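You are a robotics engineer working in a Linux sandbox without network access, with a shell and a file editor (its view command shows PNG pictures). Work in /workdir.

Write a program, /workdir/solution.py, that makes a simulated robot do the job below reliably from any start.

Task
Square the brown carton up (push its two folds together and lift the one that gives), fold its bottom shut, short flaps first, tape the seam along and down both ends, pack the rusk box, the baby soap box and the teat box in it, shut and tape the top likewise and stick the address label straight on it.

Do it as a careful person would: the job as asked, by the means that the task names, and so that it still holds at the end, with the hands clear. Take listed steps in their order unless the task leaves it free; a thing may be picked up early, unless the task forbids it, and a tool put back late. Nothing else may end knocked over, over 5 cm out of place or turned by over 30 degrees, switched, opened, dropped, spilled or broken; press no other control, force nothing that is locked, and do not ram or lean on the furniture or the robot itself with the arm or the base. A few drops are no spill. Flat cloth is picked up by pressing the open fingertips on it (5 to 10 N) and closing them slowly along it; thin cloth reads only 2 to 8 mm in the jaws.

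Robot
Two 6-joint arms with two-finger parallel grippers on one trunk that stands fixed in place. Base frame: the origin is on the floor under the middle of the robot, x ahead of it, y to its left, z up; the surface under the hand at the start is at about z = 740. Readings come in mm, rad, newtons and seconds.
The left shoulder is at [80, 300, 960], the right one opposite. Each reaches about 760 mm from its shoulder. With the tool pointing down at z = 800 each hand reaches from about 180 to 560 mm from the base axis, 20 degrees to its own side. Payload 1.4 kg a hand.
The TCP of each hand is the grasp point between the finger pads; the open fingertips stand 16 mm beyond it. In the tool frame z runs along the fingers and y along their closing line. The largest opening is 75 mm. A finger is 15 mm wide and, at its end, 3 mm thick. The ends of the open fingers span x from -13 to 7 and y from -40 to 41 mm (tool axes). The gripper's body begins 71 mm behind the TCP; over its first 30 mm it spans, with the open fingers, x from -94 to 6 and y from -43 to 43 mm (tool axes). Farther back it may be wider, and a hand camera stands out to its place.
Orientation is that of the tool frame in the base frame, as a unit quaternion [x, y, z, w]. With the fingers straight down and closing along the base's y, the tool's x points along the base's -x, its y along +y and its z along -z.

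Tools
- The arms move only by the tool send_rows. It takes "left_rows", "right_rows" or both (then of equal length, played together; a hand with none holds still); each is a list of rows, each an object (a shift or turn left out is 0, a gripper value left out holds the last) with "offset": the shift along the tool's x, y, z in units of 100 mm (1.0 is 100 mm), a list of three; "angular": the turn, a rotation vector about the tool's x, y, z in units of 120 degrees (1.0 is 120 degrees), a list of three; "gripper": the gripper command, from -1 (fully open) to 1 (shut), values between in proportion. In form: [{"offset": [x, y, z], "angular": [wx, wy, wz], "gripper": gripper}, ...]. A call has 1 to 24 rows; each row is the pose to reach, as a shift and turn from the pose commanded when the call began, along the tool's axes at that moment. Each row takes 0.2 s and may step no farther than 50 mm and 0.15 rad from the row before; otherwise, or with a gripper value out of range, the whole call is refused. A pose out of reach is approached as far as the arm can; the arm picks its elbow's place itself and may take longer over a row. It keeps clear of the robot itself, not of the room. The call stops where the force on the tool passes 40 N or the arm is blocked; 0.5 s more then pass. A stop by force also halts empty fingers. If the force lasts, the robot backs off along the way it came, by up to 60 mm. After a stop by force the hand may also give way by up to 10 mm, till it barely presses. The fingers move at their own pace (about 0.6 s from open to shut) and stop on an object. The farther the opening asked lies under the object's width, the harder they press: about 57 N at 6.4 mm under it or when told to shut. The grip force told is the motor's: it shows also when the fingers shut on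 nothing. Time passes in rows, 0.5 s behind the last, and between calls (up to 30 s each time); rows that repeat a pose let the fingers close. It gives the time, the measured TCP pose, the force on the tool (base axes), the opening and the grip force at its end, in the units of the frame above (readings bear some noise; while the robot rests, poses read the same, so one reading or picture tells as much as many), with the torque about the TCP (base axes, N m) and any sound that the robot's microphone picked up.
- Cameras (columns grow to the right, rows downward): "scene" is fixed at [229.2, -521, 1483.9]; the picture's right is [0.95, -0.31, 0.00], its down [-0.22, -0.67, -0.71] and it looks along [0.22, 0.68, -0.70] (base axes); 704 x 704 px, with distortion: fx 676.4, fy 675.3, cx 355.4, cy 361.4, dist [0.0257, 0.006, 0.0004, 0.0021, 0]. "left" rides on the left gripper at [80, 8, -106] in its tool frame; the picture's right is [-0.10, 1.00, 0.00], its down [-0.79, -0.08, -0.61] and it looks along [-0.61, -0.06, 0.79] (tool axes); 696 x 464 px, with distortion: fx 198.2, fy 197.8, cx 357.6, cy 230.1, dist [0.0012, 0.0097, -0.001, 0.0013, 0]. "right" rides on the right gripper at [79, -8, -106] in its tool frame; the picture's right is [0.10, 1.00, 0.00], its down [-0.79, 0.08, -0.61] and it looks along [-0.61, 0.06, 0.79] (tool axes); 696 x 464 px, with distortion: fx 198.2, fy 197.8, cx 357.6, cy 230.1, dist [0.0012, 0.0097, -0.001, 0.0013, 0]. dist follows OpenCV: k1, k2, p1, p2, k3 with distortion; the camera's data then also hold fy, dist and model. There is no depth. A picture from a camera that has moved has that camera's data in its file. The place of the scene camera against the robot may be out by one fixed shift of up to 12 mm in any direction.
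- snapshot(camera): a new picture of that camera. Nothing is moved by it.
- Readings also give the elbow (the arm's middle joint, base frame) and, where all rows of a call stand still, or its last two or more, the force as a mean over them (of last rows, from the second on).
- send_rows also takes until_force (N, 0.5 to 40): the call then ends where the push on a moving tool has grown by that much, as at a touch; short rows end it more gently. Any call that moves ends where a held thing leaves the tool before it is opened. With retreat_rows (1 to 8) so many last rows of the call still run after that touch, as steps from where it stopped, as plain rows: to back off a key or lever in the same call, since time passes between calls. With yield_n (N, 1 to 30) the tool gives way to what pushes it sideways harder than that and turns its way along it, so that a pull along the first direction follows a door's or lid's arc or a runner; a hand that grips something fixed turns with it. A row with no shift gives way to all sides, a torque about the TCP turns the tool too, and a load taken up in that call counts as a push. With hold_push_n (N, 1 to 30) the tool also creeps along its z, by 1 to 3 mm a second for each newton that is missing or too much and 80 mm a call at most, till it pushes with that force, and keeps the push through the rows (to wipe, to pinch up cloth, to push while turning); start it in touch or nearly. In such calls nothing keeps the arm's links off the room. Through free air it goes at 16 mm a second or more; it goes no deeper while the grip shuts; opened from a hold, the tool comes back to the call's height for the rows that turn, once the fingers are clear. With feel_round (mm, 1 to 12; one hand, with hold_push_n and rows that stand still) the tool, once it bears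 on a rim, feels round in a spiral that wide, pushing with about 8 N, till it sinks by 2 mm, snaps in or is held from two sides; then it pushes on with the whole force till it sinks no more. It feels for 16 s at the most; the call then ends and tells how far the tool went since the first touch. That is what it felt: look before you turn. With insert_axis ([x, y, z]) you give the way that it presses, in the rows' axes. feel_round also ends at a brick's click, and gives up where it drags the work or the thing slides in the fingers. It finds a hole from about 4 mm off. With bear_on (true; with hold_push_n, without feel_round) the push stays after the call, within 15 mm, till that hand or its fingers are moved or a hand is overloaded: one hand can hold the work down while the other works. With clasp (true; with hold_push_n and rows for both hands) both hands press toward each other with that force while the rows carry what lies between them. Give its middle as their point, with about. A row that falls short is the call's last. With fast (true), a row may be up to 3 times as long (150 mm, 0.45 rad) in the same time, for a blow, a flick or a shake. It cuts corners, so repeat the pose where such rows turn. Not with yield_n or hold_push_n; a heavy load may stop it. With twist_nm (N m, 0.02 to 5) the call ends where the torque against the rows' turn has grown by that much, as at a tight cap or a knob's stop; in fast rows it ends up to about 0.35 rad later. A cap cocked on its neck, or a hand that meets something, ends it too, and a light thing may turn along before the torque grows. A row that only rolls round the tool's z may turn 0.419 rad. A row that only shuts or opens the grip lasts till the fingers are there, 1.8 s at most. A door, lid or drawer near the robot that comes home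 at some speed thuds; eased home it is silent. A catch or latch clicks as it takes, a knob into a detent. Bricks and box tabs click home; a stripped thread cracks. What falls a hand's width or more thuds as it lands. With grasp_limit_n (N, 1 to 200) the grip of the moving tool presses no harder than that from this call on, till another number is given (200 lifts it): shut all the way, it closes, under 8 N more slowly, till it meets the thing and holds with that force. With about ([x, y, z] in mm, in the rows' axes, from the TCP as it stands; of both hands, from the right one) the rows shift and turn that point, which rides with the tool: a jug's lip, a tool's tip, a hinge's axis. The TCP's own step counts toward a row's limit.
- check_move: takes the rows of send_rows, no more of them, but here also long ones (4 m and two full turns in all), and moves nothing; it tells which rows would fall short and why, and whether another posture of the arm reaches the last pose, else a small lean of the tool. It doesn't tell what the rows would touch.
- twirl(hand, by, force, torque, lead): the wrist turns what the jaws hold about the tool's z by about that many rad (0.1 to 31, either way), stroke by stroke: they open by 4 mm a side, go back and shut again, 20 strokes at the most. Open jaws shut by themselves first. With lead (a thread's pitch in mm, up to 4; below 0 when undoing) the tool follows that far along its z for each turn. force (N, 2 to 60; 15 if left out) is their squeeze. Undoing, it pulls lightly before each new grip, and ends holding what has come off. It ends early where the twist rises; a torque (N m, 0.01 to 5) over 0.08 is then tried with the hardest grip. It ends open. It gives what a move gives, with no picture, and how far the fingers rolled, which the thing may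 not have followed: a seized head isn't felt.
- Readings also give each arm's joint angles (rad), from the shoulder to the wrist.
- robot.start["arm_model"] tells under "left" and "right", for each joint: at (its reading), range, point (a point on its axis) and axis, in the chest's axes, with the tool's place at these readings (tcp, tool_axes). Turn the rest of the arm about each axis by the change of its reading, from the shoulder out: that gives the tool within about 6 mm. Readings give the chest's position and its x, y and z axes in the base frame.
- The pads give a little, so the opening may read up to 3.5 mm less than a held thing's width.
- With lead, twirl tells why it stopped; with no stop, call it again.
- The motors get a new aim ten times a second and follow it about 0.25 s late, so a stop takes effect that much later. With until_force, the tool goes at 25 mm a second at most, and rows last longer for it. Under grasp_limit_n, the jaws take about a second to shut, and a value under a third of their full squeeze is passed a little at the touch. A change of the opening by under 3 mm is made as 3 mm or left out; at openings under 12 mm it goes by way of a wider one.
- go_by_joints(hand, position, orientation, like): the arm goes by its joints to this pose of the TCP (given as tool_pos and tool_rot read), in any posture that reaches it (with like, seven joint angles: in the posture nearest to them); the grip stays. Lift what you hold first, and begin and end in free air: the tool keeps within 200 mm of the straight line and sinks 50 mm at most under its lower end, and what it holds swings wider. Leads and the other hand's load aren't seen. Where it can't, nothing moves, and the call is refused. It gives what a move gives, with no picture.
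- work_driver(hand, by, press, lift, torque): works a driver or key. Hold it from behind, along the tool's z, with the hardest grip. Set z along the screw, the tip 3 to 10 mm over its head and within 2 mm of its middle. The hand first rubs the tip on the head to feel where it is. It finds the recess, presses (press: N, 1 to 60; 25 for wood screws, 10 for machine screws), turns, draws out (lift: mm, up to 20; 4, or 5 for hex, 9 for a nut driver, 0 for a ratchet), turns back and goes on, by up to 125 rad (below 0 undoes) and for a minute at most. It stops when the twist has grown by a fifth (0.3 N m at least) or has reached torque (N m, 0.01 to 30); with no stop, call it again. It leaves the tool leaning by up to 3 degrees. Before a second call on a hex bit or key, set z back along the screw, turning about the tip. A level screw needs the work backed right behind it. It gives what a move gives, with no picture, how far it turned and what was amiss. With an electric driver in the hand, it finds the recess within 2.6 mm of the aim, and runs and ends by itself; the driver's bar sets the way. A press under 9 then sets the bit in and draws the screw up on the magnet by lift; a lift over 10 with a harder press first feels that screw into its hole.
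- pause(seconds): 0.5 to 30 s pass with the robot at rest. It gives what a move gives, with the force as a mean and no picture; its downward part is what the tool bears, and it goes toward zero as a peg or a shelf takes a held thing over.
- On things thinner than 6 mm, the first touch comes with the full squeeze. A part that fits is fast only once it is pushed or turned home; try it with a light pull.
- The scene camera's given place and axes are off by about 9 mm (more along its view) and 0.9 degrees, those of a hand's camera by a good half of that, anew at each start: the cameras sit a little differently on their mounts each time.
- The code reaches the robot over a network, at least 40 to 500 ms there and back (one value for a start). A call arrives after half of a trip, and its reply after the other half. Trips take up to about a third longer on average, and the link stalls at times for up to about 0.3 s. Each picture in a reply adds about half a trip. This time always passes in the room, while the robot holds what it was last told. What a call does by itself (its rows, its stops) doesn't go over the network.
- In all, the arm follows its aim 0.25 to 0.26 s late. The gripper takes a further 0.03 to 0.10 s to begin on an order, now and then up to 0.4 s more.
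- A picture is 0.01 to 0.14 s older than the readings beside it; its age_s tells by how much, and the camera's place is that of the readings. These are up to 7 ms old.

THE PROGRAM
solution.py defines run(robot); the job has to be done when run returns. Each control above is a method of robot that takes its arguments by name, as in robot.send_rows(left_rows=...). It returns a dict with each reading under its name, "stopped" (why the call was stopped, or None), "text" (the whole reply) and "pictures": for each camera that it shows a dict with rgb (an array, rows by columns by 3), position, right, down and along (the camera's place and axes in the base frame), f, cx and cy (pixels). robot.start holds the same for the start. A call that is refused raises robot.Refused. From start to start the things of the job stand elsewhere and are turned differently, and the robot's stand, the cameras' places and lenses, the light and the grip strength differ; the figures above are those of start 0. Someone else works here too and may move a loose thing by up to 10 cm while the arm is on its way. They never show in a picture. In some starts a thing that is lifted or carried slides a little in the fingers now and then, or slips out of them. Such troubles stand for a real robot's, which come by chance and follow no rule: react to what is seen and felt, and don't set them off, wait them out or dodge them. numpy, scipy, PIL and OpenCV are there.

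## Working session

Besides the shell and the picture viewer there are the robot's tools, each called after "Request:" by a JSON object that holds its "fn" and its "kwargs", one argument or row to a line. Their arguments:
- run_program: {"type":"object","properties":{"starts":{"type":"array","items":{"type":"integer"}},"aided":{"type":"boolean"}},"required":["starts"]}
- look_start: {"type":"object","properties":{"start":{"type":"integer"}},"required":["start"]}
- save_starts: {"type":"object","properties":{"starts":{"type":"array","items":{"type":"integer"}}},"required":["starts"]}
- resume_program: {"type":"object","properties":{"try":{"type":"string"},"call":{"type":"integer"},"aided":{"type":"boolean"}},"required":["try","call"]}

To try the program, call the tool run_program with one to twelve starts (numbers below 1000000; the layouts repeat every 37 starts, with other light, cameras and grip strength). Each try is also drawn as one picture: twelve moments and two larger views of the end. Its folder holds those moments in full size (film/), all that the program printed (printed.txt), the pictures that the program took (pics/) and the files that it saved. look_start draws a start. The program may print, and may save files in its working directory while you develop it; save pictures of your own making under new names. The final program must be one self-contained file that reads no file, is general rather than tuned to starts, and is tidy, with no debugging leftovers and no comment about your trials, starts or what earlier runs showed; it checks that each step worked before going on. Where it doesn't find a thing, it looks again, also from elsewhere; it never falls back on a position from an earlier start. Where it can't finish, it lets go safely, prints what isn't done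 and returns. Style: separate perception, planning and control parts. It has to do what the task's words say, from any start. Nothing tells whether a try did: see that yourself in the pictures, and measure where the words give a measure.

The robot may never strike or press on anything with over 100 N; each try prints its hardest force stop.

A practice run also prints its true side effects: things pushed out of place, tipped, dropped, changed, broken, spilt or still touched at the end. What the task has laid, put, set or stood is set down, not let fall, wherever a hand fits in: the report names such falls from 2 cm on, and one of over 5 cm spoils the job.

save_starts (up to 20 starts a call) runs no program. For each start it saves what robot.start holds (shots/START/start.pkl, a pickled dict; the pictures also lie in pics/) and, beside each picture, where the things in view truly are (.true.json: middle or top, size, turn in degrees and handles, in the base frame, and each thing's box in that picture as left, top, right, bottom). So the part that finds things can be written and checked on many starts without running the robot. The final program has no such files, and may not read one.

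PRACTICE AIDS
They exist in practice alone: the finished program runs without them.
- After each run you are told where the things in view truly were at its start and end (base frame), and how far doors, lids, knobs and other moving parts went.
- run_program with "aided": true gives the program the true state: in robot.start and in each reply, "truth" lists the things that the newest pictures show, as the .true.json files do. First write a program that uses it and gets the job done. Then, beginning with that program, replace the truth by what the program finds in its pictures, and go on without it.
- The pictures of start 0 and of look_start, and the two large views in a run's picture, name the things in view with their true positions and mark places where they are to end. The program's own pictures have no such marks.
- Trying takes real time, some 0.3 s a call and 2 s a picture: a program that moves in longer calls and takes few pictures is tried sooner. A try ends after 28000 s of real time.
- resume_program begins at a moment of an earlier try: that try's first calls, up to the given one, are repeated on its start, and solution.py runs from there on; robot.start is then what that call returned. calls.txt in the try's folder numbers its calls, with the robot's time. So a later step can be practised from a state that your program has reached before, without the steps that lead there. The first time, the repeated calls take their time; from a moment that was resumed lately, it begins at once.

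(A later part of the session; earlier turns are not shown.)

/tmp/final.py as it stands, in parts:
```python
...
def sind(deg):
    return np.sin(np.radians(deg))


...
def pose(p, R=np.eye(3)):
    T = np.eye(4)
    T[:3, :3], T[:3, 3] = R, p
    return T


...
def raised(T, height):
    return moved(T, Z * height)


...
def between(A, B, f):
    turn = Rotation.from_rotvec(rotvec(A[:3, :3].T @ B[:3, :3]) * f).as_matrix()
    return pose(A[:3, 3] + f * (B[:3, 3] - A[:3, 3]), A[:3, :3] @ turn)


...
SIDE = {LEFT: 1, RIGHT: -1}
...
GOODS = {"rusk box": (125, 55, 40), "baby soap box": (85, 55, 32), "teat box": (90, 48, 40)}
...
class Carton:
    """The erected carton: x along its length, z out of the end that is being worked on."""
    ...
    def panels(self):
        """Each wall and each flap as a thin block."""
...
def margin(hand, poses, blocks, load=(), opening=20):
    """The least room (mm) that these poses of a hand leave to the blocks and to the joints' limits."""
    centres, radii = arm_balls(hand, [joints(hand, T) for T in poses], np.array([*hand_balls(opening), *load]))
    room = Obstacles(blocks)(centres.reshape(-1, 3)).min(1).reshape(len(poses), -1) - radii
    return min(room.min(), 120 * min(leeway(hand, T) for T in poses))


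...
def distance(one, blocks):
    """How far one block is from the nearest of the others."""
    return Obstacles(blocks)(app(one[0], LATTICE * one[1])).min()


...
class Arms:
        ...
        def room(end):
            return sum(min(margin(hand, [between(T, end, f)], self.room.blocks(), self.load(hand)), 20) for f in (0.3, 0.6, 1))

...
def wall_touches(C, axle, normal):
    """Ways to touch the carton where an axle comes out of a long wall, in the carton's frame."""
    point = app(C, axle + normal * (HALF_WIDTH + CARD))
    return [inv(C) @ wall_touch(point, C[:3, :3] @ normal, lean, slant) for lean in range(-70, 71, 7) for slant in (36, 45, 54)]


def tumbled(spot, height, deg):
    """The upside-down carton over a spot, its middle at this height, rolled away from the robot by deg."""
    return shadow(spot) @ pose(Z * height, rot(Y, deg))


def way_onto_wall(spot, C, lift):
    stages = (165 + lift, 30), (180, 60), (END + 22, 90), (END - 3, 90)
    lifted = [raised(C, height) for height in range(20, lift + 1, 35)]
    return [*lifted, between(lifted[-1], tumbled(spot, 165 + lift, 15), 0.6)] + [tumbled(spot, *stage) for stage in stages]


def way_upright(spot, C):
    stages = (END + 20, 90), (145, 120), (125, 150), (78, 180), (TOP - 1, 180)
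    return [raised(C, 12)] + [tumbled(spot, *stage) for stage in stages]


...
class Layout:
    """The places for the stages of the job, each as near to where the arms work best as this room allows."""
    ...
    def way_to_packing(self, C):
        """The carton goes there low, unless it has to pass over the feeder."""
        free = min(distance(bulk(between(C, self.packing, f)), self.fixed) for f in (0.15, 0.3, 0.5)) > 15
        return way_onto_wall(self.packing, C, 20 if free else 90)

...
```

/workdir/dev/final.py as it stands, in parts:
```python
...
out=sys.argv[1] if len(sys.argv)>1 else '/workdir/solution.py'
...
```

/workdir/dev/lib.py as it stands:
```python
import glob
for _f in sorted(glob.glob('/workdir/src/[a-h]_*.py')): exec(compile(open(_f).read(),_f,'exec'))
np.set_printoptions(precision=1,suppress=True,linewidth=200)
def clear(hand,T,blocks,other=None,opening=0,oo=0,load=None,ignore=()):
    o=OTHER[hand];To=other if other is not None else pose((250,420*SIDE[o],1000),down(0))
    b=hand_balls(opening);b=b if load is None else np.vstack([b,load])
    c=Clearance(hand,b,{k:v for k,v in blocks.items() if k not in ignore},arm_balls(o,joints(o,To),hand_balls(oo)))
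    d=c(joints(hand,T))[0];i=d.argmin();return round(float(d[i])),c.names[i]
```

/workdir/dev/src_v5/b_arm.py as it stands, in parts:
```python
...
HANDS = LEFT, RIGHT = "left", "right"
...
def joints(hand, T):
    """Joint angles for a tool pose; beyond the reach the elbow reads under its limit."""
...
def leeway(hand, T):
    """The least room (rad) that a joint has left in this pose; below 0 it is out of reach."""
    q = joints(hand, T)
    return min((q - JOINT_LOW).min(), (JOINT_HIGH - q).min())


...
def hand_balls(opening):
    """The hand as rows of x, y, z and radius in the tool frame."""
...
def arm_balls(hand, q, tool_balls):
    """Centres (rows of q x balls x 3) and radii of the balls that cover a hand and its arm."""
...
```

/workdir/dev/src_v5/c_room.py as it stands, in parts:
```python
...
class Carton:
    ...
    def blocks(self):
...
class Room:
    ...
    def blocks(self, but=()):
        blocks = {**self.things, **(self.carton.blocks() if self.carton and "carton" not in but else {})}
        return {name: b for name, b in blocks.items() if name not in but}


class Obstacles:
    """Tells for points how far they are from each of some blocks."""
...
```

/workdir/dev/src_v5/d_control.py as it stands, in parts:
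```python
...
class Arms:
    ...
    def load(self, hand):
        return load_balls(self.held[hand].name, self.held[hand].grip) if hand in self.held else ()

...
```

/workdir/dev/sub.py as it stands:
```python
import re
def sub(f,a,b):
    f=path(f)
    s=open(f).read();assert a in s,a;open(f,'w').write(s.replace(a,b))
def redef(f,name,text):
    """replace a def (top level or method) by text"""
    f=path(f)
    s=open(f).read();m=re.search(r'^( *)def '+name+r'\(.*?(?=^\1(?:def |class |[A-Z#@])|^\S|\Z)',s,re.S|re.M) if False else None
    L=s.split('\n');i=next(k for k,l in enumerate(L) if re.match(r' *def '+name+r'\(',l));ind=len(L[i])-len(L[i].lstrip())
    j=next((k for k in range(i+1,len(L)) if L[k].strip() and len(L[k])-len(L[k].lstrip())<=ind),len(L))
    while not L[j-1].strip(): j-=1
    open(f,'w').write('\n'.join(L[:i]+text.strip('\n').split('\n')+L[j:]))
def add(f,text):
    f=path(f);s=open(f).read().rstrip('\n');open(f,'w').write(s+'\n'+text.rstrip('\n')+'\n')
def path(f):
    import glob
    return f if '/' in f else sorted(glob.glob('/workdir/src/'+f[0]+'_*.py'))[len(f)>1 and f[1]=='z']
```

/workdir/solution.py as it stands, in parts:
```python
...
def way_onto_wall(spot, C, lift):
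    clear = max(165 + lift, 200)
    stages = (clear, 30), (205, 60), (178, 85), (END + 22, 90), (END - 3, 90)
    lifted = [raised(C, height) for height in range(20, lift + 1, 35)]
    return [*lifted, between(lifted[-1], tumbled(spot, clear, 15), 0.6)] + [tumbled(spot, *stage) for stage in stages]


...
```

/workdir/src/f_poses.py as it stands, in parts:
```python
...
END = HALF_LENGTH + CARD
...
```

```bash
cd /workdir && grep TROUBLE runs/145_start969015/log.txt; sed -n 249,260p runs/145_start969015/who.txt; cat > /tmp/q.py <<'EOF'
import pickle,glob
exec(open('/workdir/dev/lib.py').read())
np.set_printoptions(precision=2)
for d in sorted(glob.glob('/workdir/runs/145_*'))+sorted(glob.glob('/workdir/runs/100_*'))[:6]:
    W=[l.split() for l in open(d+'/who.txt') if 'tumble' in l]
    best=[]
    for w in W:
        try: st=pickle.load(open(f'{d}/st/{w[0]}.pkl','rb'))
        except Exception: continue
        for h in HANDS:
            q=joints(h,st['command'][h]); best.append((q[2],w[0],h,q,round(float((Obstacles({'s':st['things']['stand']})(arm_balls(h,q,hand_balls(0))[0][0])[:,0]-arm_balls(h,q,hand_balls(0))[1]).min()))))
    if best:
        print(d[14:],*max(best,key=lambda b:b[0])[1:],'|',*min(best,key=lambda b:b[-1])[1:])
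for n in (255,256,257):
    st=pickle.load(open(f'/workdir/runs/145_start969015/st/{n}.pkl','rb')); print(n,joints(LEFT,st['command'][LEFT]),st['command'][LEFT][:3,3],st['errors'][LEFT][:6])
EOF
python3 /tmp/q.py; grep -h "robot's body" runs/*/printed.txt | cut -c1-130 | sort | uniq -c | sort -rn | head
```

```text
TROUBLE @257 left hand out of reach, approached as far as the arm can: row 1 (row 1: the arm would meet the robot's body; short by 7.0 mm and 0.035 rad turn_over:2179 tumble:2142 approach:1684 travel:673 play:619
249 493 send_rows tumble:2155 turn_over:2175 
250 497 send_rows turn_over:2177 attempt:1751 
251 497 snapshot turn_over:2177 attempt:1751 
252 503 send_rows approach:1682 tumble:2142 
253 503 snapshot approach:1683 tumble:2142 
254 505 send_rows approach:1684 tumble:2142 
255 510 send_rows approach:1682 tumble:2142 
256 510 snapshot approach:1683 tumble:2142 
257 512 send_rows approach:1684 tumble:2142 
258 512 snapshot attempt:1755 trial:2557 
259 513 send_rows back_off:1739 attempt:1756 
260 514 send_rows back_off:1739 attempt:1756 
145_start14 256 left [ 0.83  0.28  2.91 -1.29  1.88  0.36] 10 | 256 left [ 0.83  0.28  2.91 -1.29  1.88  0.36] 10
145_start33 318 right [ 0.09  0.27  2.88 -1.2   0.62  0.02] 66 | 313 left [ 0.73  0.27  2.81 -1.14  1.67  0.38] 29
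145_start36 251 left [ 0.87  0.26  2.9  -1.26  1.94  0.29] 10 | 249 left [ 0.9   0.26  2.89 -1.24  1.99  0.31] 9
145_start575634 286 left [ 0.56  0.07  2.86 -0.95  1.34  0.43] 13 | 286 left [ 0.56  0.07  2.86 -0.95  1.34  0.43] 13
145_start821631 253 left [ 0.82  0.22  2.97 -1.38  1.78  0.31] 8 | 253 left [ 0.82  0.22  2.97 -1.38  1.78  0.31] 8
145_start833577 288 left [ 0.65  0.17  2.94 -1.25  1.46  0.36] 15 | 288 left [ 0.65  0.17  2.94 -1.25  1.46  0.36] 15
145_start969015 278 left [ 0.81  0.24  2.94 -1.31  1.94  0.23] 23 | 257 left [ 0.95  0.23  2.92 -1.28  2.03  0.36] -2
100_start1 304 left [ 0.56  0.16  2.94 -1.22  1.24  0.37] 8 | 304 left [ 0.56  0.16  2.94 -1.22  1.24  0.37] 8
100_start14 334 right [ 0.06  0.05  2.89 -0.77  0.63 -0.05] 30 | 339 left [ 0.52 -0.04  2.7  -0.38  1.22  0.58] 8
100_start24 252 left [ 0.56  0.29  2.94 -1.35  1.25  0.31] 16 | 252 left [ 0.56  0.29  2.94 -1.35  1.25  0.31] 16
100_start27 251 left [ 0.63  0.26  3.02 -1.45  1.36  0.36] 0 | 249 left [ 0.66  0.27  3.   -1.45  1.37  0.36] 0
100_start29 260 left [ 0.49  0.31  2.9  -1.29  1.15  0.27] 27 | 260 left [ 0.49  0.31  2.9  -1.29  1.15  0.27] 27
255 [ 0.95  0.23  2.92 -1.3   2.03  0.36] [310.53  54.84 865.29] [-0.23 -0.09 -0.13  1.28 -1.54 -0.57]
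256 [ 0.95  0.23  2.92 -1.3   2.03  0.36] [310.53  54.84 865.29] [-0.21 -0.13 -0.11  1.28 -1.53 -0.57]
257 [ 0.95  0.23  2.92 -1.28  2.03  0.36] [309.7  54.1 864.9] [-0.21 -0.13 -0.11  1.28 -1.53 -0.57]
      3 Trying to fetch the tape gun: right hand out of reach, approached as far as the arm can: row 4 (row 4: the arm would meet the robo
      3 Trying to fetch the tape gun: right hand out of reach, approached as far as the arm can: row 1 (row 1: the arm would meet the robo
      1 Trying to turn the carton over: left hand out of reach, approached as far as the arm can: row 1 (row 1: the arm would meet the rob
      1 Trying to fetch the tape gun: right hand out of reach, approached as far as the arm can: row 5 (row 5: the arm would meet the robo
      1 Trying to fetch the tape gun: right hand out of reach, approached as far as the arm can: row 2 (row 2: the arm would meet the robo
```

```bash
cd /workdir && sed -i 's/^    for axle in .*/    for shift in 0, 20, 30:/; s/Ts = wall_touches(C, axle \* Z, n); W = .*/C = tumbled(P @ pose(shift * X), END, 90); Ts = wall_touches(C, n); W = [C @ pose(20 * n), raised(C, 12)] + [tumbled(P @ pose(shift * sind(a) * X), z, a) for z, a in [(END+26,90),(152,120),(131,150),(80,180),(TOP-1,180)]]/' dev/touchq.py && python3 dev/touchq.py | awk '{k=$0; sub(/^[0-9]+ /,"",k); if (!(k in s)) print; s[k]=1}'
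```

```text
0 -56,45:24stan0 -63,36:28tabl6 | -56,54:34stan0 -70,36:34join1 | -56,54:41join0 -70,36:37gun0 |
33 -63,45:26join0 -70,54:22join1 | -63,54:32baby6 -70,54:23gun0 | -70,54:34join0 -70,54:15gun0 |
16 -56,45:20baby6 -63,36:28tabl6 | -56,54:34stan0 -70,36:34join1 | -56,54:37baby6 -70,36:39tabl6 |
15 -63,45:19join0 -63,36:28tabl6 | -56,54:30baby6 -70,36:34join1 | -63,54:32join0 -63,45:36join5 |
36 -63,54:17stan0 -63,36:28tabl6 | -63,54:23baby6 -70,36:34join1 | -70,54:26join0 -70,36:39gun0 |
35 -56,45:24stan0 -63,36:28tabl6 | -56,54:34feed6 -70,36:34join1 | -56,54:34feed6 -63,45:36join5 |
32 -63,54:17stan0 -63,36:28tabl6 | -63,54:27rusk6 -70,36:34join1 | -63,54:27rusk6 -70,36:37gun0 |
31 -63,45:18rusk6 -63,36:28tabl6 | -63,54:29join0 -70,36:34join1 | -63,54:32join0 -70,36:38gun0 |
29 -63,54:17stan0 -63,36:28tabl6 | -63,54:23baby6 -70,36:34join1 | -70,54:26join0 -70,36:39tabl6 |
27 -63,54:17stan0 -63,36:28tabl6 | -63,54:28baby6 -70,36:34join1 | -63,54:28baby6 -70,36:38gun0 |
24 -63,54:17stan0 -63,36:28tabl6 | -63,54:23baby6 -70,36:34join1 | -70,54:26join0 -70,36:37gun0 |
1 -56,45:24stan0 -63,36:28tabl6 | -56,54:34stan0 -63,45:32join0 | -56,54:41join0 -63,45:36join5 |
28 -63,54:17stan0 -63,36:28tabl6 | -63,54:23baby6 -70,36:34join1 | -70,54:26join0 -70,36:38gun0 |
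26 -63,54:17stan0 -63,36:28tabl6 | -63,54:27rusk6 -70,36:34join1 | -63,54:27rusk6 -70,36:39gun0 |
14 -70,54:16join0 -63,36:28tabl6 | -70,54:17labe6 -70,36:34join1 | -70,54:17labe6 -70,36:39tabl6 |
22 -63,54:17stan0 -63,36:28tabl6 | -63,54:28baby6 -70,36:34join1 | -63,54:28baby6 -70,36:39tabl6 |
21 -63,45:19join0 -63,36:28tabl6 | -63,54:27baby6 -70,36:34join1 | -63,54:27baby6 -70,36:37gun0 |
19 -63,45:19join0 -63,36:28tabl6 | -63,54:29join0 -70,36:34join1 | -63,54:32join0 -70,36:38gun0 |
```

```bash
cd /workdir && python3 - <<'EOF'
import sys; sys.path.insert(0,'/workdir/dev')
from sub import *
sub('f', '''def way_onto_wall(spot, C, lift):''', '''def tumbling(spot, stages):
    """Poses for these heights and angles; on its side the carton is kept farther out, where the arms have more room."""
    return [tumbled(spot @ pose(20 * sind(deg) * X), height, deg) for height, deg in stages]


def way_onto_wall(spot, C, lift):''')
sub('f', '''tumbled(spot, clear, 15), 0.6)] + [tumbled(spot, *stage) for stage in stages]''', '''tumbled(spot, clear, 15), 0.6), *tumbling(spot, stages)]''')
sub('f', '''[raised(C, 12)] + [tumbled(spot, *stage) for stage in stages]''', '''[raised(C, 12), *tumbling(spot, stages)]''')
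EOF
cat > /tmp/q.py <<'EOF'
import sys, glob, pickle
exec(open('/workdir/dev/lib.py').read())
new = tumbling
old = lambda spot, stages: [tumbled(spot, *s) for s in stages]
opts = [(lean, slant) for lean in range(-70, 71, 7) for slant in (36, 45, 54)]
seen = set()
for d in sorted(glob.glob('/workdir/runs/09[0-9]_*') + glob.glob('/workdir/runs/1[0-4][0-9]_*'), reverse=True):
    fs = sorted(glob.glob(d + '/state_*.pkl'), key=lambda f: int(f.split('_')[-1][:-4]))
    if len(fs) < 7: continue
    st = next((s for s in (pickle.load(open(f, 'rb')) for f in fs) if s['carton'] and s['carton']['taped'] and s['carton']['other_end_open']), None)
    if not st: continue
    key = tuple(np.round(st['things']['label'][0][:2, 3] / 50 - .1).astype(int))
    if key in seen: continue
    seen.add(key); L = Layout.__new__(Layout); vars(L).update(st['job']['layout']); out = []
    for tumbling in old, new:
        C = st['carton']['pose']; way = L.way_to_packing(C)
        for h in HANDS:
            n = SIDE[h] * Y; Ts = wall_touches(C, n)
            m = [margin(h, [c @ T for c in [C @ pose(20 * n), *way]], st['things'], opening=0) for T in Ts]; out.append(f'{opts[int(np.argmax(m))]}:{max(m):.0f}')
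        full = way + way_upright(L.packing, way[-1]); sw = [between(a, b, f) for a, b in zip(full, full[1:]) for f in (0, .33, .66)]
        out.append('swept %.0f |' % min(distance(st['things'][k], dict(enumerate(p for c in sw for p in Carton(c, True).panels()[0::3] + Carton(c, True).panels()[2::3]))) for k in ('feeder', 'label', *GOODS)))
    print(d[14:], *out)
EOF
python3 /tmp/q.py; python3 dev/final.py dev/final_v6.py; cp dev/final_v6.py solution.py; diff dev/final_v4.py solution.py
```

```text
145_start969015 (-56, 54):44 (-70, 54):32 swept 29 | (-56, 45):45 (-70, 54):26 swept 29 |
145_start575634 (-42, 45):33 (-70, 54):32 swept 74 | (-42, 45):24 (-70, 45):26 swept 74 |
145_start36 (-56, 54):34 (-70, 54):31 swept 43 | (-56, 54):34 (-70, 54):26 swept 43 |
145_start33 (-49, 45):56 (-70, 45):13 swept 18 | (-56, 54):50 (-70, 45):6 swept 18 |
145_start14 (-49, 54):26 (-70, 54):32 swept 36 | (-49, 54):16 (-70, 54):26 swept 36 |
117_start592018 (-56, 54):36 (-63, 54):13 swept 17 | (-63, 54):36 (-70, 54):9 swept 14 |
109_start3700 (-56, 54):44 (-70, 54):32 swept 134 | (-70, 54):42 (-70, 54):26 swept 134 |
109_start25916 (-56, 54):43 (-70, 54):32 swept 84 | (-63, 54):36 (-70, 54):26 swept 84 |
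095_start19 (-56, 54):44 (-70, 54):32 swept 69 | (-56, 45):45 (-70, 54):26 swept 69 |
unused: []
2325 lines; longest 141
1164c1164,1165
<         C = self.room.carton.pose
---
>         """Tells if tape covers a line on the carton; less is asked of the ends, which are seen only at a slant."""
>         C, enough = self.room.carton.pose, 0.9 if normal[2] else 0.8
1166c1167
<             if tape_cover(view, C, line, normal, self.screens(None)) > 0.9:
---
>             if tape_cover(view, C, line, normal, self.screens(None)) > enough:
1373,1375c1374,1379
< def wall_touches(C, axle, normal):
<     """Ways to touch the carton where an axle comes out of a long wall, in the carton's frame."""
<     point = app(C, axle + normal * (HALF_WIDTH + CARD))
---
> BALANCE = -10 * Z                       # the centre of mass of the carton with one end shut
> 
> 
> def wall_touches(C, normal):
>     """Ways to touch a long wall abreast of the centre of mass, so that the carton does not swing; in the carton's frame."""
>     point = app(C, BALANCE + normal * (HALF_WIDTH + CARD))
1383a1388,1392
> def tumbling(spot, stages):
>     """Poses for these heights and angles; on its side the carton is kept farther out, where the arms have more room."""
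>     return [tumbled(spot @ pose(20 * sind(deg) * X), height, deg) for height, deg in stages]
> 
> 
1385c1394,1395
<     stages = (165 + lift, 30), (180, 60), (END + 22, 90), (END - 3, 90)
---
>     clear = max(165 + lift, 200)
>     stages = (clear, 30), (205, 60), (178, 85), (END + 22, 90), (END - 3, 90)
1387c1397
<     return [*lifted, between(lifted[-1], tumbled(spot, 165 + lift, 15), 0.6)] + [tumbled(spot, *stage) for stage in stages]
---
>     return [*lifted, between(lifted[-1], tumbled(spot, clear, 15), 0.6), *tumbling(spot, stages)]
1391,1392c1401,1402
<     stages = (END + 20, 90), (145, 120), (125, 150), (78, 180), (TOP - 1, 180)
<     return [raised(C, 12)] + [tumbled(spot, *stage) for stage in stages]
---
>     stages = (END + 26, 90), (152, 120), (131, 150), (80, 180), (TOP - 1, 180)
>     return [raised(C, 12), *tumbling(spot, stages)]
1594c1604
<         yield max(margin(RIGHT, [stage @ T for stage in way], self.fixed) for T in wall_touches(C, -10 * Z, -Y))
---
>         yield max(margin(RIGHT, [stage @ T for stage in way], self.fixed) for T in wall_touches(C, -Y))
2086,2088c2096,2098
<     def tumble(self, way, axle):
<         """Clasps the carton between the fingertips, at both ends of an axle across it, and takes it along way(its pose)."""
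<         arms, carton, slack = self.arms, self.room.carton, 0.0
---
>     def tumble(self, way):
>         """Clasps the carton's long walls between the fingertips and takes it along way(its pose)."""
>         arms, carton, slack, gaps = self.arms, self.room.carton, 0.0, []
2097c2107
<             touches = {hand: best_touch(hand, wall_touches(before, axle, n), [before @ pose(20 * n), *way(before)],
---
>             touches = {hand: best_touch(hand, wall_touches(before, n), [before @ pose(20 * n), *way(before)],
2106,2107c2116,2117
<             beyond = np.mean([normals[hand] @ (tip_of(inv(C) @ arms.read[hand]) - tip_of(touches[hand])) for hand in HANDS])
<             slack += 0.7 * (beyond - slack)
---
>             gaps.append(np.mean([normals[hand] @ (tip_of(inv(C) @ arms.read[hand]) - tip_of(touches[hand])) for hand in HANDS]))
>             slack += 0.7 * (gaps[-1] - slack)
2109c2119
<             if slack < -14:
---
>             if gaps[-1] < max(gaps[0] - 6, -15):
2113a2124,2135
>     def find_tumbled(self):
>         """Finds how far the carton has been turned; upside down it has the same outline as upright, but tape on top."""
>         carton = self.room.carton
>         for _ in range(3):
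>             before = carton.pose
>             self.eyes.tell_apart([(settled(before, quarters), 0.0) for quarters in range(3)])
>             if near(before, carton.pose, 40, 0.3):
>                 break
>         if abs(carton.pose[2, 2]) > 0.5:
>             carton.pose = settled(carton.pose, 0)
>             carton.pose = settled(carton.pose, 0 if self.eyes.sees_tape(*TAPE_LINES[0]) else 2)
> 
2116c2138
<         carton = self.room.carton
---
>         carton, onto_bottom = self.room.carton, partial(way_upright, self.layout.packing)
2118c2140
<             self.eyes.tell_apart([(settled(carton.pose, quarters), 0.0) for quarters in range(3)])
---
>             self.find_tumbled()
2120c2142
<             self.tumble(self.layout.way_to_packing, -10 * Z)
---
>             self.tumble(self.layout.way_to_packing)
2124,2125c2146,2149
<             self.tumble(partial(way_upright, self.layout.packing), -28 * Z)
<             carton.pose = settled(carton.pose, 2)
---
>             self.tumble(onto_bottom)
>         elif not near(carton.pose, onto_bottom(carton.pose)[-1], 40, 0.3):
>             self.tumble(lambda C: [raised(C, 25), *onto_bottom(C)[-2:]])
>         carton.pose = settled(carton.pose, 2)
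```

```bash
cd /workdir && cat > /tmp/q.py <<'EOF'
import sys, glob, pickle
exec(open('/workdir/dev/lib.py').read())
opts = [(lean, slant) for lean in range(-70, 71, 7) for slant in (36, 45, 54)]
def why(h, poses, blocks):
    r = {(k, i): margin(h, [T], {k: b}, opening=0) + .01 for k, b in blocks.items() for i, T in enumerate(poses)}
    r.update({('joint', i): 120 * leeway(h, T) for i, T in enumerate(poses)})
    k = min(r, key=r.get); return k[0][:4] + str(k[1])
for d in '145_start969015 145_start575634 145_start36 145_start33 145_start14 117_start592018 095_start18'.split():
    fs = sorted(glob.glob('/workdir/runs/' + d + '/state_*.pkl'), key=lambda f: int(f.split('_')[-1][:-4]))
    st = next((s for s in (pickle.load(open(f, 'rb')) for f in fs) if s['carton'] and s['carton']['taped'] and s['carton']['other_end_open']), None)
    L = Layout.__new__(Layout); vars(L).update(st['job']['layout'])
    for shift in 0, 10, 20:
        out = []; tumbling = lambda spot, stages: [tumbled(spot @ pose(shift * sind(a) * X), z, a) for z, a in stages]
        C1 = st['carton']['pose']; C2 = tumbling(L.packing, [(END, 90)])[0]
        for C, way in (C1, L.way_to_packing(C1)), (C2, way_upright(L.packing, C2)):
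            for h in HANDS:
                n = SIDE[h] * Y; Ts = wall_touches(C, n); W = [C @ pose(20 * n), *way]
                m = [margin(h, [c @ T for c in W], st['things'], opening=0) for T in Ts]; i = int(np.argmax(m)); out.append(f'{opts[i][0]},{opts[i][1]}:{max(m):.0f}{why(h, [c @ Ts[i] for c in W], st["things"])}')
        print(d[9:], shift, *out)
EOF
python3 /tmp/q.py
```

```text
969015 0 -56,54:44join5 -70,54:32join5 -63,54:17stan0 -63,36:28tabl6
969015 10 -56,45:45baby0 -70,54:29join5 -63,54:25join0 -70,36:29join1
969015 20 -56,45:45baby0 -70,54:26join5 -63,54:28baby6 -70,36:34join1
575634 0 -42,45:33feed7 -70,54:32join5 -56,45:24stan0 -63,36:28tabl6
575634 10 -42,45:29join5 -70,54:29join5 -56,45:27feed6 -70,36:29join1
575634 20 -42,45:24join5 -70,45:26join0 -56,54:33feed6 -70,36:34join1
36 0 -56,54:34labe0 -70,54:31join0 -63,54:17stan0 -63,36:28tabl6
36 10 -56,54:34labe0 -70,54:29join5 -63,54:23baby6 -70,36:29join1
36 20 -56,54:34labe0 -70,54:26join5 -63,54:23baby6 -70,36:34join1
33 0 -49,45:56baby7 -70,45:13join5 -63,45:26join0 -70,45:22gun0
33 10 -56,54:54join5 -70,45:10join5 -63,45:29join0 -70,54:26join5
33 20 -56,54:50join5 -70,45:6join5 -63,54:33baby6 -70,54:24gun0
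14 0 -49,54:26labe0 -70,54:32join5 -70,54:16join0 -63,36:28tabl6
14 10 -49,54:22join5 -70,54:29join5 -70,54:17labe6 -70,36:29join1
14 20 -49,54:16labe7 -70,54:26join5 -70,54:17labe6 -70,36:34join1
592018 0 -56,54:36feed0 -63,54:13join0 -56,45:24baby6 -63,36:28tabl6
592018 10 -56,54:36feed0 -63,54:11join7 -63,54:25join0 -63,45:28join0
592018 20 -63,54:36feed0 -70,54:9join0 -56,54:34stan0 -63,45:32join0
18 0 -56,54:36feed0 -63,54:15join0 -56,45:24stan0 -63,36:28tabl6
18 10 -56,54:36feed0 -70,54:12join0 -56,45:30join0 -63,36:28tabl6
18 20 -63,54:36feed0 -70,54:12join0 -56,54:34stan0 -63,45:32join0
```

```bash
cd /workdir && sed -i 's/pose(20 \* sind(deg) \* X), height, deg)/pose(10 * sind(deg) * X), height, deg)/' src/f_poses.py && python3 dev/final.py dev/final_v6.py && cp dev/final_v6.py solution.py && python3 -c "import solution"; for s in 191062 486782 541847 482078 693864 955348 493869 335024 694432 683921; do ls runs | grep -c "start$s\$"; done | tr '\n' ' '; python3 -c "print([s%37 for s in (191062, 486782, 541847, 482078, 693864, 955348, 493869, 335024, 694432, 683921)])"
```

```text
unused: []
2325 lines; longest 141
0 0 0 0 0 0 0 0 0 0 [31, 10, 19, 5, 3, 8, 30, 26, 16, 13]
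```

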